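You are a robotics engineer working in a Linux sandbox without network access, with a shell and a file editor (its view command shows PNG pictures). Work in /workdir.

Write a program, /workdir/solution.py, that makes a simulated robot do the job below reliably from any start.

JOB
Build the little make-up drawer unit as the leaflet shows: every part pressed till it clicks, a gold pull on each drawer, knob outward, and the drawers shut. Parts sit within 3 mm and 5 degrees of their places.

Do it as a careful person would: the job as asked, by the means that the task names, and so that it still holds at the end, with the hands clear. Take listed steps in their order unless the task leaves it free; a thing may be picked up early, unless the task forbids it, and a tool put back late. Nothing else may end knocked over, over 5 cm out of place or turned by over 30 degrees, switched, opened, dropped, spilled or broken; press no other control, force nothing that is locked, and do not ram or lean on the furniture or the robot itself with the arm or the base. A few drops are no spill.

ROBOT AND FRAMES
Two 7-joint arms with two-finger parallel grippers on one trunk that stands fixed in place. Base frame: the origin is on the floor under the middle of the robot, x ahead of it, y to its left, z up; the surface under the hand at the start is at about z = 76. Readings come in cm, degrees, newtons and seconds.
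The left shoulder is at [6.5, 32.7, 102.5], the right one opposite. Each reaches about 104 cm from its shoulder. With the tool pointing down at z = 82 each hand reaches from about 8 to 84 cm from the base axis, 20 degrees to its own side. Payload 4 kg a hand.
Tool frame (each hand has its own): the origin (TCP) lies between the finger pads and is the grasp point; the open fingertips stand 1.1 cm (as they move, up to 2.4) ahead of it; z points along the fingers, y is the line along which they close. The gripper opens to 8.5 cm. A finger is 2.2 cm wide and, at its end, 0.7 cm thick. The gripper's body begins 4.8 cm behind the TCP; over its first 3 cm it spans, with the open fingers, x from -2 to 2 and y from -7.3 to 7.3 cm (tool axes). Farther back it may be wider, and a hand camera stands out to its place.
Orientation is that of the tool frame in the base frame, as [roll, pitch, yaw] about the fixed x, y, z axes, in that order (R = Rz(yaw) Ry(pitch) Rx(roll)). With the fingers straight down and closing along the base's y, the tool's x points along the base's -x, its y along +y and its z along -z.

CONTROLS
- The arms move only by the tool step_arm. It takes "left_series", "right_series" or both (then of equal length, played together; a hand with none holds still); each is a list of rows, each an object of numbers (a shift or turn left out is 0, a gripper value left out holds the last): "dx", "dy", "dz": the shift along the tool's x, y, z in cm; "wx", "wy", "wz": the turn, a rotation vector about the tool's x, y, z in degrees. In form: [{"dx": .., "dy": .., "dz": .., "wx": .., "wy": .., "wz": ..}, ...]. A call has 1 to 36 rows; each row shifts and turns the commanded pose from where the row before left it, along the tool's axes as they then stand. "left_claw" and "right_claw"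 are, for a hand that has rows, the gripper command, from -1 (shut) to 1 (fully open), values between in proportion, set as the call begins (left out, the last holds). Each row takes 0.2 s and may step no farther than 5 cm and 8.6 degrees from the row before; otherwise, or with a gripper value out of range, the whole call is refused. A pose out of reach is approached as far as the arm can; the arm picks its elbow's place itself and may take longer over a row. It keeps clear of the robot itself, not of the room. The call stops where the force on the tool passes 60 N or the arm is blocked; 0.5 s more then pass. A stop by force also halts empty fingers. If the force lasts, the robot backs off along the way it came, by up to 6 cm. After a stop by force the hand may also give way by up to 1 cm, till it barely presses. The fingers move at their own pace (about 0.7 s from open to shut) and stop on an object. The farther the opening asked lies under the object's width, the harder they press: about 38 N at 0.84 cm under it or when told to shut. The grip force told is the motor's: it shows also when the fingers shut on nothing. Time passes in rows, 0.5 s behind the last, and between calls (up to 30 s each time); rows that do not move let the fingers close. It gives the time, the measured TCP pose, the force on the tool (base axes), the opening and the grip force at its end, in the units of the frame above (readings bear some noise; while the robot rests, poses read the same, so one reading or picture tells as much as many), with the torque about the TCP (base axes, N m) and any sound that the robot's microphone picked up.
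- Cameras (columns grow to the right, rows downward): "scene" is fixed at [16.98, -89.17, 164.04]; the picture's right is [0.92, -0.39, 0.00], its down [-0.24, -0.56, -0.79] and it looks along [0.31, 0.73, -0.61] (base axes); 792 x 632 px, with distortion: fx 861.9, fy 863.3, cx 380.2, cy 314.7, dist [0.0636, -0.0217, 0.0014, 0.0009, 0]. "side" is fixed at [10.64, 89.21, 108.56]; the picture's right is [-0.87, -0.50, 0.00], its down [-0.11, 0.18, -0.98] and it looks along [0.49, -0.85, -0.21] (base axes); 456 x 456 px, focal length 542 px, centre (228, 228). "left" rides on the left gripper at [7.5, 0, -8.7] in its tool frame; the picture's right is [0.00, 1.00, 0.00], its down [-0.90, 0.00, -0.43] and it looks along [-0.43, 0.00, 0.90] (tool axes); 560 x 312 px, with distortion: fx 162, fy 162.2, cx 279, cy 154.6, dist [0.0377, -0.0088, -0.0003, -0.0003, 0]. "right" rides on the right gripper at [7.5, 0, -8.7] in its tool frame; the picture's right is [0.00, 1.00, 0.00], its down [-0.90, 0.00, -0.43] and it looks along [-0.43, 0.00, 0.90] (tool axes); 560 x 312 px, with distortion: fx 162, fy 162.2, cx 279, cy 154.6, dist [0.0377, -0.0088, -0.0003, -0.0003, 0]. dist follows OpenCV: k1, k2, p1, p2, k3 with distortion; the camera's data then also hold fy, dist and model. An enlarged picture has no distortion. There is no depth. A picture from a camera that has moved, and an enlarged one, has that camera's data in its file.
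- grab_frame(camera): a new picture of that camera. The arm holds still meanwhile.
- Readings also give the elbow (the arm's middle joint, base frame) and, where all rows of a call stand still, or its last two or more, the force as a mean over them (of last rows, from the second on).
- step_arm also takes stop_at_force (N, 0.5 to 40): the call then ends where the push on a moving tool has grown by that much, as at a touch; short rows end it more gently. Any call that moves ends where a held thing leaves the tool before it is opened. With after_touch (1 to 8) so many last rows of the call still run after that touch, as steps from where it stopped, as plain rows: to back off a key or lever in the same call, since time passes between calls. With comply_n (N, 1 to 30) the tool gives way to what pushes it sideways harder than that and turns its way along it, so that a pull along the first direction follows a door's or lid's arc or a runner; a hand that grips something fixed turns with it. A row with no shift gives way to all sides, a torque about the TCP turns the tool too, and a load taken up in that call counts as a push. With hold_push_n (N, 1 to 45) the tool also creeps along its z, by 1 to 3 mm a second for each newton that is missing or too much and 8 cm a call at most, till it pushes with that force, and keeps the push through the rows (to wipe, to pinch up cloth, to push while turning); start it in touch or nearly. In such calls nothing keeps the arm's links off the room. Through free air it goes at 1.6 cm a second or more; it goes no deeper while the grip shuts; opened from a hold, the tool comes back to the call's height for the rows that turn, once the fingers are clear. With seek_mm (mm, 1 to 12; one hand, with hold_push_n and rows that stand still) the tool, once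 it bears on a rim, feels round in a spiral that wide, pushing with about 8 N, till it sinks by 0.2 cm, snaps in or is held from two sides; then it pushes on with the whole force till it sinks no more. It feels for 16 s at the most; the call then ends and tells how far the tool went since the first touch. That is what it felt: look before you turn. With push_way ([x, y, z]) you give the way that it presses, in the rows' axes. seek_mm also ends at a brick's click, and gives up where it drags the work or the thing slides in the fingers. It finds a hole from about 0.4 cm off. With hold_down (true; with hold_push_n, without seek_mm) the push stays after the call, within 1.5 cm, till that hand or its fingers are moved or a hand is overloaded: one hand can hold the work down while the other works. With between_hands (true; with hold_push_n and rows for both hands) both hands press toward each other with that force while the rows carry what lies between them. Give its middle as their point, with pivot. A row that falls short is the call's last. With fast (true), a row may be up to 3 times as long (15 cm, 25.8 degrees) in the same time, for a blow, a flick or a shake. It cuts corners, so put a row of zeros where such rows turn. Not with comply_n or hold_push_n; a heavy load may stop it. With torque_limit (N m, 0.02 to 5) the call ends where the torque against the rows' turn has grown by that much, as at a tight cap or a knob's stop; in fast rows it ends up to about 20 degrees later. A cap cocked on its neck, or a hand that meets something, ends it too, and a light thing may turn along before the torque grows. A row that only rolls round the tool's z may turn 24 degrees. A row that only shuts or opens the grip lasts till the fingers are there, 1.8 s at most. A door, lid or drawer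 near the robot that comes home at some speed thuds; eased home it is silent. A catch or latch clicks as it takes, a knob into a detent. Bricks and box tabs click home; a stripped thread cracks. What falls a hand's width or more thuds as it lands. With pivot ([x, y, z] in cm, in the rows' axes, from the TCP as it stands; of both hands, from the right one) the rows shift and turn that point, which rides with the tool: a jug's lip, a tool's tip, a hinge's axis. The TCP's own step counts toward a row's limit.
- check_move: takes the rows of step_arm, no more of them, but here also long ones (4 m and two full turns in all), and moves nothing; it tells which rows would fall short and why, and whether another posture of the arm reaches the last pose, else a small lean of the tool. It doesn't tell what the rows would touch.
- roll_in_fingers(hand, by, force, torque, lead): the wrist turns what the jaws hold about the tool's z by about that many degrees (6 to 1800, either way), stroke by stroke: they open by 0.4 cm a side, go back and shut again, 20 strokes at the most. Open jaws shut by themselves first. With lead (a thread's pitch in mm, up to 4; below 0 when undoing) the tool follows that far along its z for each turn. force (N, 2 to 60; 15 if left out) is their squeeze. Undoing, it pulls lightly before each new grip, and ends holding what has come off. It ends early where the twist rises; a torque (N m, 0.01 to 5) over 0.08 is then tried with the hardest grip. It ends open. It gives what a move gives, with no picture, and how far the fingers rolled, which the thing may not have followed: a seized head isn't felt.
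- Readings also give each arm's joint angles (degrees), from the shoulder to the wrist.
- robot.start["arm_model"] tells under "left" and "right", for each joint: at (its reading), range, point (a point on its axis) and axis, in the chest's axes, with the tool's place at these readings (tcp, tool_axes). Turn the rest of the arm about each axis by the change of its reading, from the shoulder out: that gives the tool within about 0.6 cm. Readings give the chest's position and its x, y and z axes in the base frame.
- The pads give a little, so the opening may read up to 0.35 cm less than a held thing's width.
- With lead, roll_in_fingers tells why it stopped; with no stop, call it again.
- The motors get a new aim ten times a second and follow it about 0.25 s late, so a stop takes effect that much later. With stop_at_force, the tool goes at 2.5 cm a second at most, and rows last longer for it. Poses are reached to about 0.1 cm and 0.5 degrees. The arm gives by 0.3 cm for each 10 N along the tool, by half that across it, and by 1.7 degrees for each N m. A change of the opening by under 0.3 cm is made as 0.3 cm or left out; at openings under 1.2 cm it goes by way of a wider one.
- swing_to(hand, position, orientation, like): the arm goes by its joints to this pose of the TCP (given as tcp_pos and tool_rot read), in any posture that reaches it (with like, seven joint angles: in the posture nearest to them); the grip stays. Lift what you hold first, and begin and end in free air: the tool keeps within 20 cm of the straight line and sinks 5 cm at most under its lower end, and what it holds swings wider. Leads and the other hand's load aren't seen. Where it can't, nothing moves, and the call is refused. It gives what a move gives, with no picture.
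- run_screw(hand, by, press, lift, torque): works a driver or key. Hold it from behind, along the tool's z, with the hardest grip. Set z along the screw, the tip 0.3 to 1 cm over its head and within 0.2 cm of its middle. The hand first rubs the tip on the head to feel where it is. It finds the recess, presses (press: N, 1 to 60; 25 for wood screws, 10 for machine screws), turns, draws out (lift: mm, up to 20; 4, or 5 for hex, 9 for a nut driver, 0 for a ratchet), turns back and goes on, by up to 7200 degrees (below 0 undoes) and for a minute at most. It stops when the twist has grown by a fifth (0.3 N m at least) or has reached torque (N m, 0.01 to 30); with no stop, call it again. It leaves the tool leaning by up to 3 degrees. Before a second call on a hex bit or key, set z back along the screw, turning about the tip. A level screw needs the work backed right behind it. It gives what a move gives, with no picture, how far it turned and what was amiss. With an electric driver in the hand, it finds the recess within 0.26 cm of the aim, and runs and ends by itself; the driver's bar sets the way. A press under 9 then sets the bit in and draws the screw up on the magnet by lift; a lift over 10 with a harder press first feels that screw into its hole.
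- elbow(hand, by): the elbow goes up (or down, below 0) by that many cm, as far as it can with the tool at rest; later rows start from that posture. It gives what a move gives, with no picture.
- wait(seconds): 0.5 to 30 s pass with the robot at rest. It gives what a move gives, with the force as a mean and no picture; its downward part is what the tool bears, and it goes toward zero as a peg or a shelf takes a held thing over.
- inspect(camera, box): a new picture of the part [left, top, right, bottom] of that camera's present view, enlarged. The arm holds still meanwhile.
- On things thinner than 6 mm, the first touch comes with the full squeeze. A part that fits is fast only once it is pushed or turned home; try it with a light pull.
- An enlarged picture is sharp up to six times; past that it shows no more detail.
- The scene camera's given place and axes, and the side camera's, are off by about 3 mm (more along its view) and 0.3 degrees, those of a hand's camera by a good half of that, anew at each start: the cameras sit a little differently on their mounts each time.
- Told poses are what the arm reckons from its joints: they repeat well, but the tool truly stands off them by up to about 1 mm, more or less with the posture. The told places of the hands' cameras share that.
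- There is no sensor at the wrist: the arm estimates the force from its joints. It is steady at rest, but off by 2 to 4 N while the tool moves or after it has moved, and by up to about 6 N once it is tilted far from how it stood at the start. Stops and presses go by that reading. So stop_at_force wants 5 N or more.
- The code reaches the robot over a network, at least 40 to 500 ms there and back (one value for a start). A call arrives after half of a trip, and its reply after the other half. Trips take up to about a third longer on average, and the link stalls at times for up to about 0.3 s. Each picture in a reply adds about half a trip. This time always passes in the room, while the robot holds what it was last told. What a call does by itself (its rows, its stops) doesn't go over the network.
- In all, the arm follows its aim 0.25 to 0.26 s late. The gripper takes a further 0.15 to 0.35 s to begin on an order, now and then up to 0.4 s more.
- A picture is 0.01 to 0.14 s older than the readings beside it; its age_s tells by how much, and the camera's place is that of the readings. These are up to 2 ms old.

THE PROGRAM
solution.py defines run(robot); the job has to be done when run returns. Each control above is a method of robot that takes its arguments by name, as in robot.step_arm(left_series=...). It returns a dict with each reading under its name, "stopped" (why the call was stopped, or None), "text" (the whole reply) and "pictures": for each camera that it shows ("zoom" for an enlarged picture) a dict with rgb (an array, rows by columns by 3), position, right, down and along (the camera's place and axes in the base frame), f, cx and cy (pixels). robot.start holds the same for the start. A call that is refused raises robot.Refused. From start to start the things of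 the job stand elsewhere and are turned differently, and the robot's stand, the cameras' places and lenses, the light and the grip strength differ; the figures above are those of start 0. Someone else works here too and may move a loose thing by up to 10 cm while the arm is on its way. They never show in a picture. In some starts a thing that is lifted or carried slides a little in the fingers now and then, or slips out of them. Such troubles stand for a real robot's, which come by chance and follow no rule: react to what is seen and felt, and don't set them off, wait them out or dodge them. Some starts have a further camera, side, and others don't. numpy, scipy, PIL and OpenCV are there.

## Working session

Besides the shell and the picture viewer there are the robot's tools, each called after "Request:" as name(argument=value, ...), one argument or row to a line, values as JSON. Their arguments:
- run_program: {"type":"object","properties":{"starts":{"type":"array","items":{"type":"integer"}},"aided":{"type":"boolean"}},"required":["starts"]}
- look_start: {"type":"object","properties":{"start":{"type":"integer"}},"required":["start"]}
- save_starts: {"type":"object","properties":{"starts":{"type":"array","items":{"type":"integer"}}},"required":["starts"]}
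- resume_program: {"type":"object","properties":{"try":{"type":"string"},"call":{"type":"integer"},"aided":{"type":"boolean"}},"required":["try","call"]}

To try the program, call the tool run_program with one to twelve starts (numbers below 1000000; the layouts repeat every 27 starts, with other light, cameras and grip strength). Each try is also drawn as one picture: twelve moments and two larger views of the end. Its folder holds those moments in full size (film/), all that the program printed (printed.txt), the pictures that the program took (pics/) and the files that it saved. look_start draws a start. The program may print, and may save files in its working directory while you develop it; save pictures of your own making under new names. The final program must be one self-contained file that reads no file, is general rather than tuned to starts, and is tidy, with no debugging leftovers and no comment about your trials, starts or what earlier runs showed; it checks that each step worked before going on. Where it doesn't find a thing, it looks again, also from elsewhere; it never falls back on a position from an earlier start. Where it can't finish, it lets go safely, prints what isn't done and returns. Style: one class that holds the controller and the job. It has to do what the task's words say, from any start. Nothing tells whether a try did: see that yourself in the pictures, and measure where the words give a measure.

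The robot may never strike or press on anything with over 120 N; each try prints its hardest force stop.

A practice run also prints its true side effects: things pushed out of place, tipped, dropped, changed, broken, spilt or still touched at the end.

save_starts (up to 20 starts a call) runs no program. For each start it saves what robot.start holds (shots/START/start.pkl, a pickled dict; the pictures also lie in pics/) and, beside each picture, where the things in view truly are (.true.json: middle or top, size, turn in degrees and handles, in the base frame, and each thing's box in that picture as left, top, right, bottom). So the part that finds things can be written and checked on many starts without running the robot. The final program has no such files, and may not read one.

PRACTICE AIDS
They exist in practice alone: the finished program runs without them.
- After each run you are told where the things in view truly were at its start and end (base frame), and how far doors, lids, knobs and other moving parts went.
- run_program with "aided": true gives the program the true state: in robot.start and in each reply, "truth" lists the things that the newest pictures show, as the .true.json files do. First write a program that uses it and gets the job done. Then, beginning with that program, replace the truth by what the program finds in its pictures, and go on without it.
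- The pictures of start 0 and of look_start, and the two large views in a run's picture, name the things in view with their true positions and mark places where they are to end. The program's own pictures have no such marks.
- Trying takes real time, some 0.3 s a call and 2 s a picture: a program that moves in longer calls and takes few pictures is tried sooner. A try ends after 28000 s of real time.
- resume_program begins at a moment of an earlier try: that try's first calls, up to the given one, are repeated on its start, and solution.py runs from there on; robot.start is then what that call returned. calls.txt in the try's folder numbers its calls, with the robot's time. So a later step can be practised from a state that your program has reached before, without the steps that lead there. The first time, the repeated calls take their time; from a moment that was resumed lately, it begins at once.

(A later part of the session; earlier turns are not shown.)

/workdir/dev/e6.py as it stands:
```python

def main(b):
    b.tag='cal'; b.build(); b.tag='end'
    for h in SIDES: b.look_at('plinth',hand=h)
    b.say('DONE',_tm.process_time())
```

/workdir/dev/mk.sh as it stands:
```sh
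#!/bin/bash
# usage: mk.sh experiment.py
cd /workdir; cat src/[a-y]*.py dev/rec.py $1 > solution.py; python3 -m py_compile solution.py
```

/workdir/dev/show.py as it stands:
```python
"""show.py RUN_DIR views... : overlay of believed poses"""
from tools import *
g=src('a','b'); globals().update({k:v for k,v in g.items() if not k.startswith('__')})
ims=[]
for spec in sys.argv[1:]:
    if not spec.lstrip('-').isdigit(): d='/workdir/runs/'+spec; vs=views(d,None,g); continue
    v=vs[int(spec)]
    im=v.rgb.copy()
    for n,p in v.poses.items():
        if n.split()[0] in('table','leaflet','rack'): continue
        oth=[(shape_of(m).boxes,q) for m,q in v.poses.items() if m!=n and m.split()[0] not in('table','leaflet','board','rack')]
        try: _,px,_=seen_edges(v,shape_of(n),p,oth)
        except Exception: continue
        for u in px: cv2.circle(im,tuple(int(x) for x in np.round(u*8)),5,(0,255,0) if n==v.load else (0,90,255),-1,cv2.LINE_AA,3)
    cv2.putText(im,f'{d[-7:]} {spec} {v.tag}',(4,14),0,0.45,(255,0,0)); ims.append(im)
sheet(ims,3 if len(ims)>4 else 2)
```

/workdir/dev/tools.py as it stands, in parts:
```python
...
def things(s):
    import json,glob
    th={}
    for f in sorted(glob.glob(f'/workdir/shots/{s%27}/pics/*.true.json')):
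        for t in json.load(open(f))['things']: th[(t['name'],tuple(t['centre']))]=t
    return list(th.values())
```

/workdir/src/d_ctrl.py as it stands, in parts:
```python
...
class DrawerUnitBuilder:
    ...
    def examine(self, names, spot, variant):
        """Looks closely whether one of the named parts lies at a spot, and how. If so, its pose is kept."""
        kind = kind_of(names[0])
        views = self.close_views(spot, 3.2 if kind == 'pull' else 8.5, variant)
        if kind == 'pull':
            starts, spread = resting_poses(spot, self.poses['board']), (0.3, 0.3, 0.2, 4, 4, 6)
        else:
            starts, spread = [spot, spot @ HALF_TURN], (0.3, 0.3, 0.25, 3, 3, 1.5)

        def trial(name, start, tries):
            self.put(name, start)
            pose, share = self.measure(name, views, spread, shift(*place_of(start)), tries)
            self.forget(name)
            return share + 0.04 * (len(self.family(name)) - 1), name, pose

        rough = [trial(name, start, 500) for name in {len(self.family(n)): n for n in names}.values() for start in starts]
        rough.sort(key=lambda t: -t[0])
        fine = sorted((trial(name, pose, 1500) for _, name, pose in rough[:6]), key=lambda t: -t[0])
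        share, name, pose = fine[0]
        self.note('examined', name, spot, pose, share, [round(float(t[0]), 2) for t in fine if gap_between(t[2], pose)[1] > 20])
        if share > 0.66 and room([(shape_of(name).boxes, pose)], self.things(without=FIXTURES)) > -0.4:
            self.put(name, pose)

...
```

```bash
cd /workdir/dev && cat > cmp.py <<'EOF'
from tools import *
for s in map(int,sys.argv[1:]):
    print('==',s)
    for t in things(s):
        if any(k in t['name'] for k in ('pull','drawer','tray','plinth')):
            print({k:v for k,v in t.items() if k not in('box',)})
EOF
python3 cmp.py 1 11 12 16 17 3 | cut -c1-260
```

```text
== 1
{'name': 'pink drawer', 'centre': [53.0, 8.9, 78.4], 'size': [10.8, 9.4, 3.0], 'yaw': -3.0, 'tilt': 0, 'foot_top_z': [76.9, 79.9]}
{'name': 'pink drawer', 'centre': [67.9, 20.5, 78.4], 'size': [10.8, 9.4, 3.0], 'yaw': -90.0, 'tilt': 0, 'foot_top_z': [76.9, 79.9]}
{'name': 'pink drawer', 'centre': [69.2, 39.3, 78.4], 'size': [10.8, 9.4, 3.0], 'yaw': -89.0, 'tilt': 0, 'foot_top_z': [76.9, 79.9]}
{'name': 'cream top tray', 'centre': [57.1, -15.7, 79.5], 'size': [14.0, 11.2, 5.2], 'yaw': 74.0, 'tilt': 0, 'foot_top_z': [76.9, 82.1]}
{'name': 'gold drawer pull', 'centre': [58.2, 37.9, 77.7], 'size': [2.4, 2.2, 1.6], 'yaw': 61.0, 'tilt': 0, 'foot_top_z': [76.9, 78.5]}
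{'name': 'gold drawer pull', 'centre': [51.8, 34.5, 77.7], 'size': [2.4, 2.2, 1.6], 'yaw': -136.0, 'tilt': 0, 'foot_top_z': [76.9, 78.5]}
{'name': 'gold drawer pull', 'centre': [48.2, 19.8, 77.4], 'size': [2.4, 2.2, 1.6], 'yaw': -127.0, 'tilt': 27, 'foot_top_z': [75.9, 78.8]}
{'name': 'drawer kit board', 'centre': [61.5, 3.0, 77.2], 'size': [80.0, 25.0, 2.5], 'yaw': -90.0, 'tilt': 0, 'foot_top_z': [76.0, 78.5]}
{'name': 'cream plinth', 'centre': [67.6, 3.0, 77.7], 'size': [14.0, 11.2, 1.6], 'yaw': -90.0, 'tilt': 0, 'foot_top_z': [76.9, 78.5]}
== 11
{'name': 'pink drawer', 'centre': [51.9, 18.2, 78.4], 'size': [10.8, 9.4, 3.0], 'yaw': 86.0, 'tilt': 0, 'foot_top_z': [76.9, 79.9]}
{'name': 'pink drawer', 'centre': [67.9, 15.5, 78.4], 'size': [10.8, 9.4, 3.0], 'yaw': -90.0, 'tilt': 0, 'foot_top_z': [76.9, 79.9]}
{'name': 'pink drawer', 'centre': [58.3, 31.7, 78.4], 'size': [10.8, 9.4, 3.0], 'yaw': 101.0, 'tilt': 0, 'foot_top_z': [76.9, 79.9]}
{'name': 'cream top tray', 'centre': [58.9, -20.8, 79.5], 'size': [14.0, 11.2, 5.2], 'yaw': -94.0, 'tilt': 0, 'foot_top_z': [76.9, 82.1]}
{'name': 'gold drawer pull', 'centre': [50.1, 27.9, 77.7], 'size': [2.4, 2.2, 1.6], 'yaw': -8.0, 'tilt': 0, 'foot_top_z': [76.9, 78.5]}
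{'name': 'gold drawer pull', 'centre': [67.5, 39.6, 77.2], 'size': [2.4, 2.2, 1.6], 'yaw': 29.0, 'tilt': 90, 'foot_top_z': [76.0, 78.4]}
{'name': 'gold drawer pull', 'centre': [47.8, -2.3, 77.3], 'size': [2.4, 2.2, 1.6], 'yaw': -18.0, 'tilt': 33, 'foot_top_z': [75.9, 78.6]}
{'name': 'drawer kit board', 'centre': [61.5, -2.0, 77.2], 'size': [80.0, 25.0, 2.5], 'yaw': -90.0, 'tilt': 0, 'foot_top_z': [76.0, 78.5]}
{'name': 'cream plinth', 'centre': [67.6, -2.0, 77.7], 'size': [14.0, 11.2, 1.6], 'yaw': -90.0, 'tilt': 0, 'foot_top_z': [76.9, 78.5]}
{'name': 'drawer kit leaflet', 'centre': [84.3, -2.0, 89.3], 'size': [42.0, 19.3, 26.5], 'yaw': -90.0, 'tilt': 0, 'foot_top_z': [76.0, 102.5]}
== 12
{'name': 'pink drawer', 'centre': [53.5, 15.0, 78.4], 'size': [10.8, 9.4, 3.0], 'yaw': 177.0, 'tilt': 0, 'foot_top_z': [76.9, 79.9]}
{'name': 'pink drawer', 'centre': [67.9, 25.5, 78.4], 'size': [10.8, 9.4, 3.0], 'yaw': -90.0, 'tilt': 0, 'foot_top_z': [76.9, 79.9]}
{'name': 'pink drawer', 'centre': [68.9, 42.8, 78.4], 'size': [10.8, 9.4, 3.0], 'yaw': 93.0, 'tilt': 0, 'foot_top_z': [76.9, 79.9]}
{'name': 'cream top tray', 'centre': [55.4, -15.9, 79.5], 'size': [14.0, 11.2, 5.2], 'yaw': -95.0, 'tilt': 0, 'foot_top_z': [76.9, 82.1]}
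{'name': 'gold drawer pull', 'centre': [49.5, 38.4, 77.7], 'size': [2.4, 2.2, 1.6], 'yaw': -19.0, 'tilt': 0, 'foot_top_z': [76.9, 78.5]}
{'name': 'gold drawer pull', 'centre': [47.1, 29.2, 77.2], 'size': [2.4, 2.2, 1.6], 'yaw': 110.0, 'tilt': 90, 'foot_top_z': [76.0, 78.4]}
{'name': 'gold drawer pull', 'centre': [58.7, 36.5, 77.7], 'size': [2.4, 2.2, 1.6], 'yaw': 154.0, 'tilt': 0, 'foot_top_z': [76.9, 78.5]}
{'name': 'drawer kit board', 'centre': [61.5, 8.0, 77.2], 'size': [80.0, 25.0, 2.5], 'yaw': -90.0, 'tilt': 0, 'foot_top_z': [76.0, 78.5]}
{'name': 'cream plinth', 'centre': [67.6, 8.0, 77.7], 'size': [14.0, 11.2, 1.6], 'yaw': -90.0, 'tilt': 0, 'foot_top_z': [76.9, 78.5]}
{'name': 'drawer kit leaflet', 'centre': [84.3, 8.0, 89.3], 'size': [42.0, 19.3, 26.5], 'yaw': -90.0, 'tilt': 0, 'foot_top_z': [76.0, 102.5]}
== 16
{'name': 'pink drawer', 'centre': [52.9, 0.4, 78.4], 'size': [10.8, 9.4, 3.0], 'yaw': 172.0, 'tilt': 0, 'foot_top_z': [76.9, 79.9]}
{'name': 'pink drawer', 'centre': [67.9, 5.5, 78.4], 'size': [10.8, 9.4, 3.0], 'yaw': -90.0, 'tilt': 0, 'foot_top_z': [76.9, 79.9]}
{'name': 'pink drawer', 'centre': [66.5, 21.9, 78.4], 'size': [10.8, 9.4, 3.0], 'yaw': 43.0, 'tilt': 0, 'foot_top_z': [76.9, 79.9]}
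{'name': 'cream top tray', 'centre': [53.6, -14.6, 79.5], 'size': [14.0, 11.2, 5.2], 'yaw': -179.0, 'tilt': 0, 'foot_top_z': [76.9, 82.1]}
{'name': 'gold drawer pull', 'centre': [52.0, 25.1, 77.7], 'size': [2.4, 2.2, 1.6], 'yaw': -20.0, 'tilt': 0, 'foot_top_z': [76.9, 78.5]}
{'name': 'gold drawer pull', 'centre': [47.0, 14.3, 77.1], 'size': [2.4, 2.2, 1.6], 'yaw': 90.0, 'tilt': 90, 'foot_top_z': [76.0, 78.1]}
{'name': 'gold drawer pull', 'centre': [56.6, 11.3, 77.7], 'size': [2.4, 2.2, 1.6], 'yaw': 12.0, 'tilt': 0, 'foot_top_z': [76.9, 78.5]}
{'name': 'drawer kit board', 'centre': [61.5, -12.0, 77.2], 'size': [80.0, 25.0, 2.5], 'yaw': -90.0, 'tilt': 0, 'foot_top_z': [76.0, 78.5]}
{'name': 'cream plinth', 'centre': [67.6, -12.0, 77.7], 'size': [14.0, 11.2, 1.6], 'yaw': -90.0, 'tilt': 0, 'foot_top_z': [76.9, 78.5]}
== 17
{'name': 'pink drawer', 'centre': [55.4, -13.2, 78.4], 'size': [10.8, 9.4, 3.0], 'yaw': -83.0, 'tilt': 0, 'foot_top_z': [76.9, 79.9]}
{'name': 'pink drawer', 'centre': [62.0, 2.6, 78.4], 'size': [10.8, 9.4, 3.0], 'yaw': -13.0, 'tilt': 0, 'foot_top_z': [76.9, 79.9]}
{'name': 'pink drawer', 'centre': [67.9, 24.2, 78.4], 'size': [10.8, 9.4, 3.0], 'yaw': 22.0, 'tilt': 0, 'foot_top_z': [76.9, 79.9]}
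{'name': 'cream top tray', 'centre': [59.3, -29.1, 79.5], 'size': [14.0, 11.2, 5.2], 'yaw': 175.0, 'tilt': 0, 'foot_top_z': [76.9, 82.1]}
{'name': 'gold drawer pull', 'centre': [49.3, 28.6, 77.5], 'size': [2.4, 2.2, 1.6], 'yaw': 42.0, 'tilt': 38, 'foot_top_z': [75.8, 79.1]}
{'name': 'gold drawer pull', 'centre': [54.7, 26.4, 77.7], 'size': [2.4, 2.2, 1.6], 'yaw': -143.0, 'tilt': 0, 'foot_top_z': [76.9, 78.5]}
{'name': 'gold drawer pull', 'centre': [68.0, 14.9, 77.7], 'size': [2.4, 2.2, 1.6], 'yaw': -138.0, 'tilt': 0, 'foot_top_z': [76.9, 78.5]}
{'name': 'drawer kit board', 'centre': [61.5, -12.0, 77.2], 'size': [80.0, 25.0, 2.5], 'yaw': -90.0, 'tilt': 0, 'foot_top_z': [76.0, 78.5]}
{'name': 'cream plinth', 'centre': [67.6, -12.0, 77.7], 'size': [14.0, 11.2, 1.6], 'yaw': -90.0, 'tilt': 0, 'foot_top_z': [76.9, 78.5]}
{'name': 'drawer kit leaflet', 'centre': [84.3, -12.0, 89.3], 'size': [42.0, 19.3, 26.5], 'yaw': -90.0, 'tilt': 0, 'foot_top_z': [76.0, 102.5]}
== 3
{'name': 'pink drawer', 'centre': [59.4, 15.1, 78.4], 'size': [10.8, 9.4, 3.0], 'yaw': 21.0, 'tilt': 0, 'foot_top_z': [76.9, 79.9]}
{'name': 'pink drawer', 'centre': [72.9, 10.5, 78.4], 'size': [10.8, 9.4, 3.0], 'yaw': -90.0, 'tilt': 0, 'foot_top_z': [76.9, 79.9]}
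{'name': 'pink drawer', 'centre': [73.4, 33.3, 78.4], 'size': [10.8, 9.4, 3.0], 'yaw': -67.0, 'tilt': 8, 'foot_top_z': [76.0, 80.8]}
{'name': 'cream top tray', 'centre': [62.8, -25.5, 79.5], 'size': [14.0, 11.2, 5.2], 'yaw': 163.0, 'tilt': 0, 'foot_top_z': [76.9, 82.1]}
{'name': 'gold drawer pull', 'centre': [62.7, 30.7, 77.7], 'size': [2.4, 2.2, 1.6], 'yaw': -113.0, 'tilt': 0, 'foot_top_z': [76.9, 78.5]}
{'name': 'gold drawer pull', 'centre': [64.5, 3.2, 77.7], 'size': [2.4, 2.2, 1.6], 'yaw': 48.0, 'tilt': 0, 'foot_top_z': [76.9, 78.5]}
{'name': 'gold drawer pull', 'centre': [53.4, -2.1, 77.4], 'size': [2.4, 2.2, 1.6], 'yaw': -131.0, 'tilt': 32, 'foot_top_z': [75.9, 79.0]}
{'name': 'drawer kit board', 'centre': [66.5, -7.0, 77.2], 'size': [80.0, 25.0, 2.5], 'yaw': -90.0, 'tilt': 0, 'foot_top_z': [76.0, 78.5]}
{'name': 'cream plinth', 'centre': [72.6, -7.0, 77.7], 'size': [14.0, 11.2, 1.6], 'yaw': -90.0, 'tilt': 0, 'foot_top_z': [76.9, 78.5]}
```

```bash
cd /workdir && sed -i 's/if share > 0.66 and room/if share > 0.53 and room/' src/d_ctrl.py && bash dev/mk.sh dev/e6.py && echo ok
```

```text
ok
```

Request:
run_program(
  starts=[0,1,12,16],
  aided=true,
)

```text
start 0: the program ran to its end; ended at 1073 s after 625 calls; force stops 0; side effects: none; picture: runs/015_start0/film.png
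truly, at the start (base frame, cm): pink drawer middle [55.1, 25.5, 78.4], turned -90.0 degrees; pink drawer middle [67.9, 25.5, 78.4], turned -90.0 degrees; pink drawer middle [64.8, 41.0, 78.4], turned 30.0 degrees; ribbed side panel middle [67.7, -22.4, 83.0], turned -90.0 degrees; ribbed side panel middle [67.7, -27.9, 83.0], turned -90.0 degrees; plain back panel middle [69.3, -11.5, 83.0], turned -90.0 degrees; cream top tray middle [56.1, -11.5, 79.5], turned -90.0 degrees; divider middle [55.3, -25.5, 78.6], turned -90.0 degrees; gold drawer pull middle [50.3, 40.0, 77.7], turned 37.0 degrees; gold drawer pull middle [58.6, 14.6, 77.7], turned -105.0 degrees; gold drawer pull middle [54.5, 39.0, 77.7], turned 76.0 degrees; drawer kit board middle [61.5, 8.0, 77.2], turned -90.0 degrees; cream plinth middle [67.6, 8.0, 77.7], turned -90.0 degrees
truly, at the end (base frame, cm): pink drawer middle [67.3, 8.2, 80.0], turned -89.0 degrees; pink drawer middle [67.3, 8.2, 83.5], turned -89.0 degrees; pink drawer middle [67.3, 8.1, 87.0], turned -89.0 degrees; ribbed side panel middle [67.0, 13.9, 83.6], turned -89.0 degrees; ribbed side panel middle [67.2, 2.4, 83.6], turned -89.0 degrees; plain back panel middle [72.2, 8.3, 83.6], turned -89.0 degrees; cream top tray middle [67.7, 8.2, 91.3], turned -89.0 degrees; divider middle [67.7, 8.2, 91.8], turned -89.0 degrees; gold drawer pull middle [62.1, 8.0, 87.7], turned -89.0 degrees; gold drawer pull middle [62.1, 8.1, 80.7], turned -89.0 degrees; gold drawer pull middle [62.1, 8.1, 84.2], turned -89.0 degrees

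start 1: the program ran to its end; ended at 925 s after 541 calls; force stops 0; side effects: none; picture: runs/015_start1/film.png
truly, at the start (base frame, cm): pink drawer middle [53.0, 8.9, 78.4], turned -3.0 degrees; pink drawer middle [67.9, 20.5, 78.4], turned -90.0 degrees; pink drawer middle [69.2, 39.3, 78.4], turned -89.0 degrees; ribbed side panel middle [67.7, -27.4, 83.0], turned -90.0 degrees; ribbed side panel middle [67.7, -32.9, 83.0], turned -90.0 degrees; plain back panel middle [69.3, -16.5, 83.0], turned -90.0 degrees; cream top tray middle [57.1, -15.7, 79.5], turned 74.0 degrees; divider middle [55.3, -30.5, 78.6], turned -90.0 degrees; gold drawer pull middle [58.2, 37.9, 77.7], turned 61.0 degrees; gold drawer pull middle [51.8, 34.5, 77.7], turned -136.0 degrees; gold drawer pull middle [48.2, 19.8, 77.4], turned -127.0 degrees; drawer kit board middle [61.5, 3.0, 77.2], turned -90.0 degrees; cream plinth middle [67.6, 3.0, 77.7], turned -90.0 degrees
truly, at the end (base frame, cm): pink drawer middle [67.3, 3.5, 80.0], turned -89.0 degrees; pink drawer middle [67.3, 3.4, 83.5], turned -89.0 degrees; pink drawer middle [67.3, 3.4, 87.0], turned -89.0 degrees; ribbed side panel middle [67.0, 9.2, 83.6], turned -89.0 degrees; ribbed side panel middle [67.2, -2.3, 83.6], turned -89.0 degrees; plain back panel middle [72.2, 3.5, 83.6], turned -89.0 degrees; cream top tray middle [67.7, 3.4, 91.3], turned -89.0 degrees; divider middle [67.7, 3.4, 91.8], turned -89.0 degrees; gold drawer pull middle [62.1, 3.3, 87.7], turned -89.0 degrees; gold drawer pull middle [62.1, 3.3, 84.2], turned -90.0 degrees; gold drawer pull middle [62.1, 3.4, 80.7], turned -89.0 degrees

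start 12: the program ran to its end; ended at 962 s after 525 calls; force stops 0; side effects: none; picture: runs/015_start12/film.png
truly, at the start (base frame, cm): pink drawer middle [53.5, 15.0, 78.4], turned 177.0 degrees; pink drawer middle [67.9, 25.5, 78.4], turned -90.0 degrees; pink drawer middle [68.9, 42.8, 78.4], turned 93.0 degrees; ribbed side panel middle [67.7, -22.3, 83.0], turned -90.0 degrees; ribbed side panel middle [67.7, -27.8, 83.0], turned -90.0 degrees; plain back panel middle [69.3, -11.5, 83.0], turned -90.0 degrees; cream top tray middle [55.4, -15.9, 79.5], turned -95.0 degrees; divider middle [55.3, -25.5, 78.6], turned -90.0 degrees; gold drawer pull middle [49.5, 38.4, 77.7], turned -19.0 degrees; gold drawer pull middle [47.1, 29.2, 77.2], turned 110.0 degrees; gold drawer pull middle [58.7, 36.5, 77.7], turned 154.0 degrees; drawer kit board middle [61.5, 8.0, 77.2], turned -90.0 degrees; cream plinth middle [67.6, 8.0, 77.7], turned -90.0 degrees; drawer kit leaflet middle [84.3, 8.0, 89.3], turned -90.0 degrees
truly, at the end (base frame, cm): pink drawer middle [67.2, 8.2, 80.0], turned -90.0 degrees; pink drawer middle [67.2, 8.3, 83.5], turned -90.0 degrees; pink drawer middle [67.2, 8.3, 87.0], turned -90.0 degrees; ribbed side panel middle [67.0, 14.0, 83.6], turned -90.0 degrees; ribbed side panel middle [67.1, 2.5, 83.6], turned -89.0 degrees; plain back panel middle [72.2, 8.3, 83.6], turned -90.0 degrees; cream top tray middle [67.6, 8.2, 91.3], turned -90.0 degrees; divider middle [67.6, 8.2, 91.8], turned -90.0 degrees; gold drawer pull middle [62.0, 8.2, 84.2], turned -90.0 degrees; gold drawer pull middle [62.0, 8.3, 87.7], turned -90.0 degrees; gold drawer pull middle [62.0, 8.2, 80.7], turned -90.0 degrees

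start 16: the program ran to its end; ended at 1038 s after 479 calls; force stops 0; side effects: none; picture: runs/015_start16/film.png
truly, at the start (base frame, cm): pink drawer middle [52.9, 0.4, 78.4], turned 172.0 degrees; pink drawer middle [67.9, 5.5, 78.4], turned -90.0 degrees; pink drawer middle [66.5, 21.9, 78.4], turned 43.0 degrees; ribbed side panel middle [67.7, -42.4, 83.0], turned -90.0 degrees; ribbed side panel middle [67.7, -47.9, 83.0], turned -90.0 degrees; plain back panel middle [69.3, -31.5, 83.0], turned -90.0 degrees; cream top tray middle [53.6, -14.6, 79.5], turned -179.0 degrees; divider middle [55.3, -45.5, 78.6], turned -90.0 degrees; gold drawer pull middle [52.0, 25.1, 77.7], turned -20.0 degrees; gold drawer pull middle [47.0, 14.3, 77.1], turned 90.0 degrees; gold drawer pull middle [56.6, 11.3, 77.7], turned 12.0 degrees; drawer kit board middle [61.5, -12.0, 77.2], turned -90.0 degrees; cream plinth middle [67.6, -12.0, 77.7], turned -90.0 degrees
truly, at the end (base frame, cm): pink drawer middle [67.3, -11.7, 80.0], turned -90.0 degrees; pink drawer middle [55.3, -11.8, 78.4], turned -90.0 degrees; pink drawer middle [66.5, 21.9, 78.4], turned 43.0 degrees; ribbed side panel middle [67.0, -6.0, 83.6], turned -89.0 degrees; ribbed side panel middle [67.2, -17.5, 83.6], turned -89.0 degrees; plain back panel middle [72.3, -11.6, 83.6], turned -89.0 degrees; cream top tray middle [55.5, -28.4, 79.5], turned 1.0 degrees; divider middle [55.3, -45.5, 78.6], turned -90.0 degrees; gold drawer pull middle [52.0, 25.1, 77.7], turned -20.0 degrees; gold drawer pull middle [52.3, 0.4, 78.0], turned -178.0 degrees; gold drawer pull middle [62.1, -11.7, 80.7], turned -90.0 degrees
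Stopped: the pull is not where it was. Not done: middle drawer, top drawer, top tray, divider, shutting the drawers
```

View /workdir/runs/015_start0/film.png

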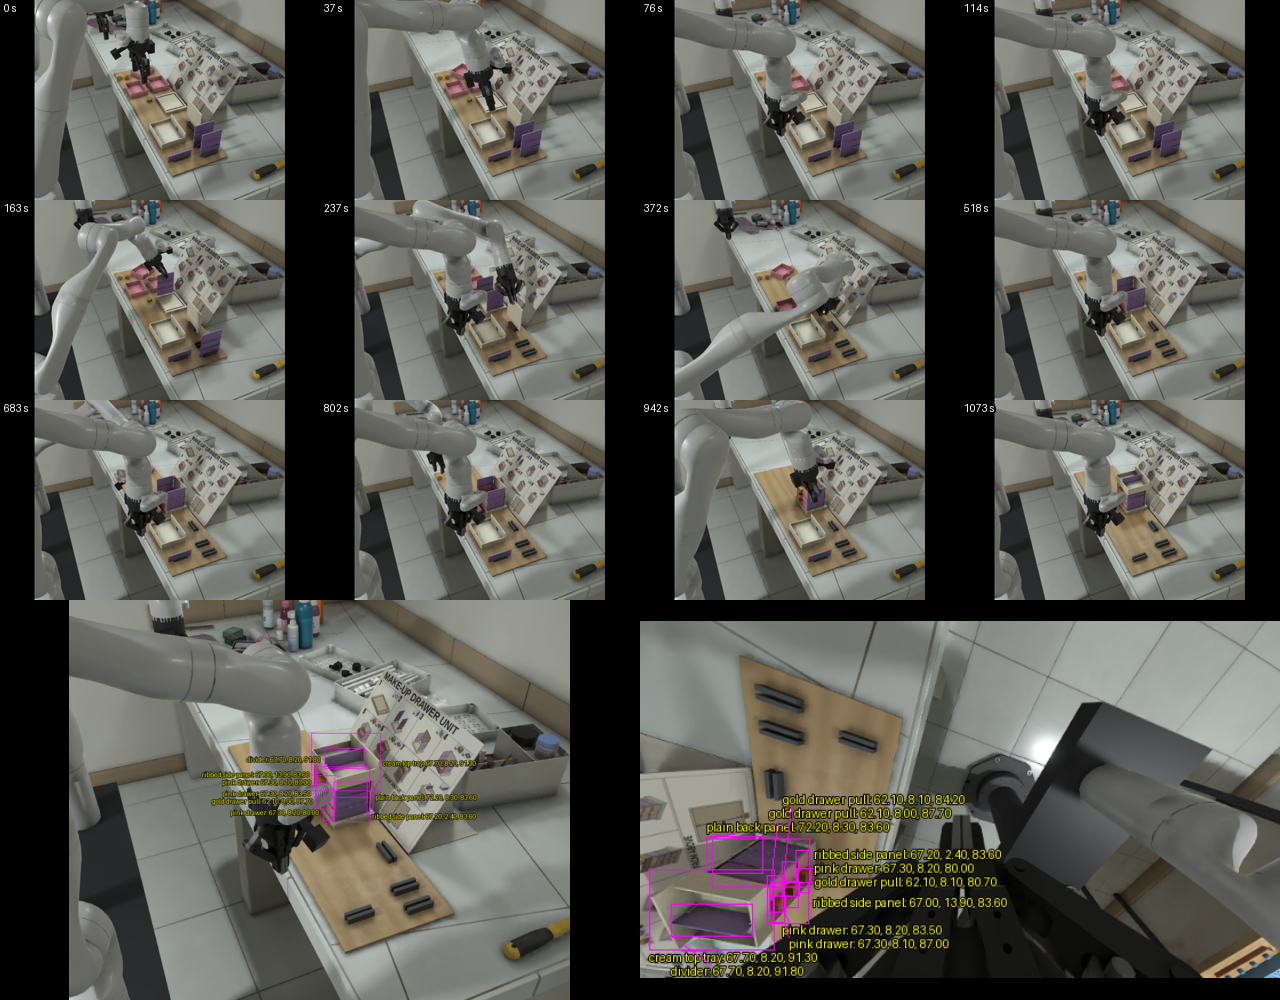

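```bash
cd /workdir && for s in 0 1 12 16; do echo "== $s"; grep -nE '^(SETBACK|MOUNTED|pressed|gaps|lost|DONE|Traceback|RuntimeError)' runs/015_start$s/log.txt | cut -c1-170; done
```

```text
== 0
120:pressed [-1.5 -1.6 14.5] True
122:MOUNTED side 1 [-0.05  0.01  0.14 -0.22 -0.51 -0.04]
165:pressed [-1.5 -2.2 16.2] True
167:MOUNTED side 2 [ 0.02  0.03 -0.01  0.14 -0.66 -0.06]
213:pressed [-3.6  0.7 22.6] True
215:MOUNTED back [ 0.1  -0.04  0.05 -0.49 -0.45  0.21]
295:pressed [-1.  -0.5  2.6] True
297:MOUNTED pull 3 [ 0.05  0.07 -0.03  0.36 -0.53 -0.19]
365:gaps drawer 3 [(np.float32(0.7635758), np.float64(0.010131962685576923)), (np.float32(0.8025015), np.float64(0.02632528934189793))]
404:SETBACK the pull is not where it was
442:SETBACK the pull is not where it was
480:SETBACK the pull is not where it was
538:pressed [-1.6  1.3  6.9] True
540:MOUNTED pull 1 [ 0.13 -0.17  0.08  0.18 -0.38  0.21]
609:gaps drawer 1 [(np.float32(0.6815603), np.float64(0.019390988000338893)), (np.float32(0.62983215), np.float64(0.03149791970901106))]
668:pressed [-0.4  1.9  6.4] True
670:MOUNTED pull 2 [ 0.08  0.03  0.14 -0.26 -0.23  0.45]
691:SETBACK the drawer is not where it was
777:gaps drawer 2 [(np.float32(0.6897983), np.float64(0.01158634486021981)), (np.float32(0.7387895), np.float64(-0.00559289482588099))]
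823:pressed [-2.1  0.7  6.5] False
825:MOUNTED tray [ 0.22  0.    0.19  0.05 -0.2   0.02]
841:pressed [-2.   2.7 25.8] True
883:pressed [-3.1 -3.7 14.9] True
885:MOUNTED divider [ 0.03  0.02  0.1   0.15 -0.23 -0.18]
897:gaps drawer 1 [(np.float32(0.5990407), np.float64(-0.0330744632152431)), (np.float32(0.61349505), np.float64(0.013771057564554212))]
905:gaps drawer 2 [(np.float32(0.47743016), np.float64(0.0014373450434561619)), (np.float32(0.83981276), np.float64(-0.013628765270198073))]
913:gaps drawer 3 [(np.float32(0.74614096), np.float64(-0.016466129299374188)), (np.float32(0.52788574), np.float64(-0.004149671777753383))]
917:DONE 84.69
== 1
121:pressed [-3.1 -2.2 19.9] True
123:MOUNTED side 1 [ 0.07  0.2   0.05  0.59 -0.91 -0.13]
166:pressed [-3.2 -2.1 15.3] True
168:MOUNTED side 2 [-0.08  0.03  0.03 -0.23 -0.2   0.08]
214:pressed [-2.6 -1.8 22. ] True
216:MOUNTED back [ 0.14  0.34 -0.01  0.75 -0.64  0.14]
260:SETBACK the pull is not where it was
317:pressed [ 1.4 -1.8  2.5] True
319:MOUNTED pull 3 [ 0.02  0.05  0.11  0.17 -0.5   0.09]
387:gaps drawer 3 [(np.float32(0.76850116), np.float64(0.00274681731688986)), (np.float32(0.7612674), np.float64(0.03361141105408194))]
416:SETBACK the pull is not where it was
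470:pressed [-0.7  0.7  2.9] True
472:MOUNTED pull 2 [-0.13  0.05 -0.04 -0.07 -0.08 -0.42]
540:gaps drawer 2 [(np.float32(0.5939014), np.float64(0.007748944364834642)), (np.float32(0.7409341), np.float64(0.007326246135562542))]
600:pressed [-0.7  1.1  7.8] True
602:MOUNTED pull 1 [-0.18 -0.05 -0.06  0.24 -0.12  0.15]
670:gaps drawer 1 [(np.float32(0.71899986), np.float64(0.014465363036094914)), (np.float32(0.76183975), np.float64(0.027090218845174263))]
716:pressed [-1.6  0.7  4.6] False
718:MOUNTED tray [ 0.07  0.07  0.03 -0.39 -0.31  0.17]
734:pressed [-1.9 -1.1 26.4] True
774:pressed [-1.1 -1.8 13. ] True
776:MOUNTED divider [ 0.06  0.02  0.22  0.27 -0.4  -0.08]
788:gaps drawer 1 [(np.float32(0.6087615), np.float64(-0.03553416787927688)), (np.float32(0.82179874), np.float64(0.014120481835519172))]
796:gaps drawer 2 [(np.float32(0.64377826), np.float64(-0.02934964327830869)), (np.float32(0.77805895), np.float64(-0.014588933356577627))]
804:gaps drawer 3 [(np.float32(0.62557983), np.float64(-0.01079418902664031)), (np.float32(0.6680723), np.float64(0.024077078109272065))]
808:DONE 72.61
== 12
150:pressed [-1.5  1.1 12. ] True
152:MOUNTED side 1 [ 0.    0.2   0.1   0.26 -0.55 -0.13]
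195:pressed [-0.7 -1.8 14.6] True
197:MOUNTED side 2 [-0.02  0.01  0.03  0.22 -0.57 -0.46]
243:pressed [-0.3  1.5 23.6] True
245:MOUNTED back [ 0.15  0.07 -0.   -0.49 -0.4   0.06]
309:pressed [-2.6  0.5  9.4] True
311:MOUNTED pull 3 [ 0.04  0.03 -0.01 -0.3   0.21 -0.12]
380:gaps drawer 2 [(np.float32(0.7031354), np.float64(0.020290718490315385)), (np.float32(0.7412564), np.float64(0.021995430067846655))]
439:pressed [-1.7  1.5  7.8] True
441:MOUNTED pull 2 [ 0.14 -0.03  0.07  0.12  0.04 -0.07]
510:gaps drawer 3 [(np.float32(0.72047657), np.float64(0.012881310875826557)), (np.float32(0.69365865), np.float64(0.014628538651010103))]
584:pressed [-0.9  1.5  7.1] True
586:MOUNTED pull 1 [-0.13  0.1   0.14  0.14 -0.2  -0.34]
655:gaps drawer 1 [(np.float32(0.7331109), np.float64(0.017269954901649953)), (np.float32(0.7346704), np.float64(0.03942779607251623))]
701:pressed [-1.6  2.3  5.1] False
703:MOUNTED tray [ 0.06 -0.09  0.06  0.04 -0.06 -0.4 ]
718:pressed [-4.2  0.3 21.4] True
760:pressed [-2.3 -1.9 17.2] True
762:MOUNTED divider [-0.01  0.03  0.15 -0.07 -0.44 -0.23]
774:gaps drawer 1 [(np.float32(0.77253157), np.float64(-0.02418207220968327)), (np.float32(0.78560954), np.float64(0.011345064847049002))]
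782:gaps drawer 2 [(np.float32(0.5860429), np.float64(-0.0036605663683815237)), (np.float32(0.6714923), np.float64(0.012137051996703008))]
790:gaps drawer 3 [(np.float32(0.558219), np.float64(-0.047694732595630285)), (np.float32(0.6679884), np.float64(-0.006160061885310597))]
794:DONE 58.37
== 16
118:pressed [-4.3 -2.1 17.4] True
120:MOUNTED side 1 [-0.04  0.1   0.05  0.21 -0.74  0.03]
163:pressed [-2.1 -1.8 19.3] True
165:MOUNTED side 2 [-0.02 -0.01 -0.    0.23 -0.41  0.09]
209:pressed [-2.2 -0.7 19.6] True
211:MOUNTED back [ 0.11  0.22  0.07 -0.07 -0.39  0.43]
287:pressed [-0.1  0.8  1.1] True
289:MOUNTED pull 3 [ 0.01 -0.19  0.   -0.23 -0.77 -0.02]
359:gaps drawer 2 [(np.float32(0.7131632), np.float64(0.031937723817065944)), (np.float32(0.5626523), np.float64(0.03871025483813639))]
399:SETBACK the pull is not where it was
466:pressed [-5.5  1.7 45.6] False
472:SETBACK the drawer is not where it was
555:pressed [-6.3  3.2 37.9] False
561:SETBACK the drawer is not where it was
606:SETBACK the pull is not where it was
653:SETBACK the pull is not where it was
663:DONE 78.4
```

```bash
cd /workdir && sed -n '392,475p' runs/015_start16/log.txt | cut -c1-210 | sed 's/q=\[[^]]*\]//'
```

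```text
  #275 view 104 l middle drawer
  #276 view 105 l middle drawer
measure drawer 3 2 [0.12 0.16 0.11 0.13 0.15 0.43] 0.770564
  #277 view 106 r middle drawer
measure drawer 3 1 [ 0.09  0.05  0.07  0.1   0.1  -0.03] 0.79344094
  #278 view 107 r middle drawer
measure pull 1 2 [-0.07 -0.04  0.01  0.13 -0.43 -0.09] 0.48516238
SETBACK the pull is not where it was
  #279 l t=585.1 n=16  p=[48.07, 14.33, 82.02] r=[180.0, 44.9, -0.1] F=[2.7, -0.5, 2.0] w=2.4   
  #280 view 108 l middle drawer
measure pull 1 1 [ 0.02 -0.03 -0.01  0.14  0.52 -0.09] 0.89150393
  #281 l t=588.7 n=10 {'stop_at_force': 10} p=[48.08, 14.27, 79.05] r=[179.7, 45.7, -0.4] F=[1.6, 0.4, 7.8] w=2.4   
  #282 l t=591.2 n=4 {'left_claw': -0.17647058823529416} p=[48.08, 14.27, 79.06] r=[179.7, 45.7, -0.3] F=[1.5, 0.3, 3.7] w=3.49   
  #283 l t=593.2 n=5  p=[51.28, 14.3, 81.98] r=[179.7, 45.7, -0.3] F=[2.3, -0.1, 1.9] w=3.49   
  #284 l t=596.5 n=12  p=[52.34, -1.84, 107.72] r=[179.8, -14.6, 0.3] F=[1.9, 1.3, 0.3] w=3.49   
  #285 view 109 l middle drawer
  #286 l t=600.2 n=10  p=[52.27, 19.13, 107.68] r=[180.0, -14.8, 0.3] F=[0.4, 1.1, -0.1] w=3.49   
  #287 view 110 l middle drawer
  #288 l t=605.4 n=15 {'left_claw': -1.0} p=[37.3, 26.05, 103.69] r=[-179.8, 0.0, 70.0] F=[3.4, 0.6, 0.3] w=0.0   
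  #289 r t=609.4 n=15  p=[52.31, -21.84, 107.82] r=[179.9, -15.0, -0.4] F=[-2.4, 2.0, -0.1] w=0.0   
  #290 view 111 r middle drawer
  #291 r t=613.0 n=10  p=[52.21, -42.87, 107.93] r=[179.9, -15.0, -0.3] F=[-0.9, 2.1, -0.4] w=0.0   
  #292 view 112 r middle drawer
measure plinth 4 [-0.02  0.   -0.05  0.02  0.1  -0.08] 0.6044102
  #293 r t=621.4 n=15 {'right_claw': -1.0} p=[37.18, -49.75, 103.9] r=[179.9, -0.2, -70.2] F=[-0.8, 1.0, 0.3] w=0.0   
  #294 l t=625.4 n=15  p=[37.72, 7.31, 98.78] r=[179.9, -14.7, 0.3] F=[1.1, 2.7, -0.1] w=0.0   
  #295 view 113 l middle drawer
  #296 l t=628.8 n=8  p=[37.76, 21.32, 98.8] r=[179.9, -14.8, 0.3] F=[1.0, 0.8, -0.1] w=0.0   
  #297 view 114 l middle drawer
examined pull 1 [46.8  14.4  77.58  0.    0.    0.  ] [46.74 14.32 76.94  0.34 90.04 -0.18] 0.6672464 [0.66, 0.56, 0.54, 0.5]
PLAN pull 1 left 3.73 0.9 [  -2.14   -0.      1.29 -166.3     0.    -68.88]
  #298 l t=636.6 n=12 {'left_claw': -0.0117647058823529} p=[51.15, 14.24, 82.17] r=[-179.8, 45.0, 0.2] F=[2.1, -0.2, 2.1] w=4.22   
  #299 view 115 l middle drawer
measure pull 1 1 [-0.07 -0.01 -0.02 -0.06  0.04 -0.03] 0.8236997
  #300 l t=640.5 n=8 {'stop_at_force': 12} p=[47.87, 14.23, 79.1] r=[-179.8, 44.9, 0.2] F=[3.1, 0.7, 4.2] w=4.22   
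  #301 l t=642.9 n=5 {'left_claw': -1.0} p=[47.89, 14.22, 79.1] r=[179.6, 45.1, -0.1] F=[2.4, 0.9, 3.5] w=2.4   
  #302 l t=644.8 n=5  p=[47.89, 14.26, 81.64] r=[179.6, 45.1, -0.2] F=[3.1, -0.5, 1.0] w=2.4   
  #303 l t=649.1 n=16  p=[48.03, -11.95, 84.63] r=[179.9, -44.7, 1.6] F=[-0.9, 0.8, -1.1] w=2.4   
  #304 view 116 l middle drawer
  #305 view 117 l middle drawer
measure drawer 3 2 [-0.04 -0.01  0.04  0.01  0.12 -0.04] 0.80108905
  #306 view 118 r middle drawer
measure drawer 3 1 [ 0.13  0.05  0.03  0.11  0.06 -0.01] 0.7999804
  #307 view 119 r middle drawer
measure pull 1 2 [-0.18 -0.04  0.09  0.11 -1.66 -0.11] 0.5063624
  #308 l t=653.9 n=4  p=[48.0, -11.94, 83.13] r=[180.0, -46.2, 1.1] F=[-0.2, 1.4, -1.5] w=2.4   
  #309 view 120 l middle drawer
  #310 view 121 l middle drawer
measure drawer 3 2 [ 0.   -0.    0.01  0.02  0.1  -0.02] 0.8399307
  #311 view 122 r middle drawer
measure drawer 3 1 [0.1  0.01 0.07 0.14 0.02 0.03] 0.7776545
  #312 view 123 r middle drawer
measure pull 1 2 [ 0.04 -0.01 -0.07  0.08 -0.   -0.06] 0.62973547
  #313 l t=658.1 n=2  p=[48.11, -12.0, 82.81] r=[180.0, -46.2, 1.1] F=[-1.0, 1.5, -1.3] w=2.4   
creep [-0.09  0.08 -0.    0.14 -0.28 -0.16]
  #314 l t=659.5 n=2  p=[48.0, -11.96, 82.48] r=[180.0, -46.2, 1.1] F=[0.0, 1.8, -1.0] w=2.4   
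creep [ 0.02  0.03  0.03  0.14 -0.28 -0.16]
  #315 l t=660.8 n=2  p=[48.02, -11.94, 82.18] r=[-179.7, -46.8, 1.0] F=[-0.3, 1.4, -0.5] w=2.4   
creep [-0.01  0.    0.06 -0.06  0.32 -0.28]
  #316 l t=662.1 n=2  p=[48.03, -11.95, 82.13] r=[-179.4, -46.4, 0.2] F=[0.2, 1.4, -0.6] w=2.4   
creep [-0.01  0.03 -0.08 -0.28 -0.08  0.3 ]
  #317 l t=663.9 n=4  p=[48.01, -11.97, 81.56] r=[-179.8, -46.9, 0.6] F=[1.2, 0.9, 4.0] w=2.4   
  #318 l t=665.2 n=2  p=[47.97, -12.07, 81.57] r=[-179.8, -47.0, 1.1] F=[0.2, 1.6, 0.1] w=2.4   
  #319 l t=672.1 n=10 {'hold_push_n': 15, 'seek_mm': 3, 'push_way': [-0.7313537016191703, 0.002380618540732359, 0.6819942050951024]} p=[48.09, -11.66, 79.87] r=[179.8, -48.7, 1.2] F=[-1.4, 1.2, -0.5] w=2.4 q=[7
  #320 l t=673.6 n=3  p=[48.1, -11.68, 79.85] r=[179.7, -49.1, 1.5] F=[-3.0, 2.2, 5.4] w=2.4   
  #321 l t=675.2 n=3  p=[48.1, -11.71, 79.82] r=[179.5, -49.6, 1.7] F=[-3.1, 3.1, 12.8] w=2.4   
  #322 l t=676.8 n=3  p=[48.09, -11.73, 79.8] r=[179.3, -50.1, 2.0] F=[-3.7, 3.5, 18.3] w=2.4   
  #323 l t=678.3 n=3  p=[48.06, -11.76, 79.76] r=[179.1, -50.8, 2.2] F=[-3.1, 3.0, 24.8] w=2.4   
  #324 l t=679.8 n=3  p=[47.94, -11.79, 79.63] r=[178.8, -51.0, 2.4] F=[-5.8, 3.9, 29.0] w=2.4   
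  #325 l t=681.4 n=3  p=[47.32, -11.75, 78.58] r=[178.6, -50.1, 2.2] F=[-8.2, 5.7, 22.5] w=2.4   
  #326 l t=682.9 n=3  p=[47.31, -11.75, 78.55] r=[178.3, -50.5, 2.4] F=[-5.0, 4.1, 27.5] w=2.4   
  #327 l t=684.5 n=3  p=[47.27, -11.78, 78.5] r=[178.1, -51.0, 2.7] F=[-5.7, 4.3, 33.1] w=2.4   
  #328 l t=686.0 n=3  p=[47.15, -11.77, 78.36] r=[177.9, -51.3, 2.9] F=[-5.3, 3.1, 37.1] w=2.4   
  #329 l t=687.6 n=3  p=[47.14, -11.77, 78.35] r=[178.0, -51.5, 2.8] F=[-5.7, 3.1, 44.1] w=2.4   
pressed [-5.5  1.7 45.6] False
  #330 l t=690.1 n=8  p=[47.14, -11.78, 78.37] r=[178.2, -51.4, 2.7] F=[0.8, 2.0, -0.7] w=2.4   
  #331 l t=692.2 n=6  p=[47.18, -11.78, 81.97] r=[178.3, -51.2, 3.0] F=[-0.3, 1.1, -3.1] w=2.4   
  #332 view 124 l middle drawer
  #333 view 125 l middle drawer
measure drawer 3 2 [-0.49 -1.23  0.02  0.01 -0.02  0.84] 0.22127697
SETBACK the drawer is not where it was
  #334 l t=698.3 n=18  p=[48.01, 14.3, 81.94] r=[179.8, 43.0, -0.3] F=[2.5, -0.2, 3.0] w=2.4   
  #335 view 126 l middle drawer
measure pull 1 1 [-0.32  0.01 -0.17 -0.03 -3.12  0.03] 0.8027963
```

```bash
cd /workdir && for s in 0 1 16; do echo == $s; grep -B3 SETBACK runs/015_start$s/log.txt | grep -E 'view|measure|SETB' | cut -c1-200; done
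```

```text
== 0
measure drawer 1 1 [-0.14  0.4  -0.03  0.2   0.09  0.24] 0.86151284
  #283 view 107 r middle drawer
measure pull 1 2 [-0.28 -0.06  0.3   0.07 -0.11  0.05] 0.47540408
SETBACK the pull is not where it was
measure drawer 1 1 [-0.08  0.39 -0.01  0.2   0.06  0.25] 0.88307554
  #312 view 119 r middle drawer
measure pull 1 2 [-0.38 -0.05  0.35  0.05 -0.73  0.05] 0.42071837
SETBACK the pull is not where it was
measure drawer 1 1 [-0.12  0.4  -0.01  0.2   0.06  0.25] 0.89506227
  #341 view 131 r middle drawer
measure pull 1 2 [-0.33 -0.07  0.27  0.01 -0.44  0.06] 0.49714187
SETBACK the pull is not where it was
measure plinth 1 [ 0.02 -0.16 -0.14 -0.4   0.03  0.03] 0.6936619
  #482 view 188 l top drawer
measure drawer 2 2 [ 0.04  0.   -0.1  -0.2  -0.59  0.26] 0.48719206
SETBACK the drawer is not where it was
== 1
measure drawer 3 1 [-0.01 -0.25 -0.01 -0.18  0.03 -0.02] 0.87482
  #188 view 70 l bottom drawer
measure pull 3 2 [-0.15 -0.    0.2   0.06 -0.23 -0.06] 0.46366736
SETBACK the pull is not where it was
  #292 view 113 l middle drawer
measure pull 2 1 [-0.01 -0.02 -0.    0.    0.   -0.03] 0.011732687
SETBACK the pull is not where it was
== 16
measure drawer 3 1 [ 0.09  0.05  0.07  0.1   0.1  -0.03] 0.79344094
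  #278 view 107 r middle drawer
measure pull 1 2 [-0.07 -0.04  0.01  0.13 -0.43 -0.09] 0.48516238
SETBACK the pull is not where it was
  #332 view 124 l middle drawer
  #333 view 125 l middle drawer
measure drawer 3 2 [-0.49 -1.23  0.02  0.01 -0.02  0.84] 0.22127697
SETBACK the drawer is not where it was
  #399 view 146 l middle drawer
  #400 view 147 l middle drawer
measure drawer 3 2 [-0.25 -0.98  0.01 -0.   -0.    0.3 ] 0.14586645
SETBACK the drawer is not where it was
  #435 view 159 l middle drawer
measure pull 1 1 [-0.5   0.17 -0.02  0.01  0.01 -0.56] 0.40509433
SETBACK the pull is not where it was
measure drawer 3 1 [0.21 0.08 0.01 0.2  0.14 0.04] 0.82170504
  #471 view 172 r middle drawer
measure pull 1 2 [ 0.52 -0.01 -0.29  0.    0.06 -0.02] 0.28191307
SETBACK the pull is not where it was
```

```bash
cd /workdir/dev && python3 show.py 015_start16 113 114 115 120 121 123 124 125 126
```

```text
(no output)
```

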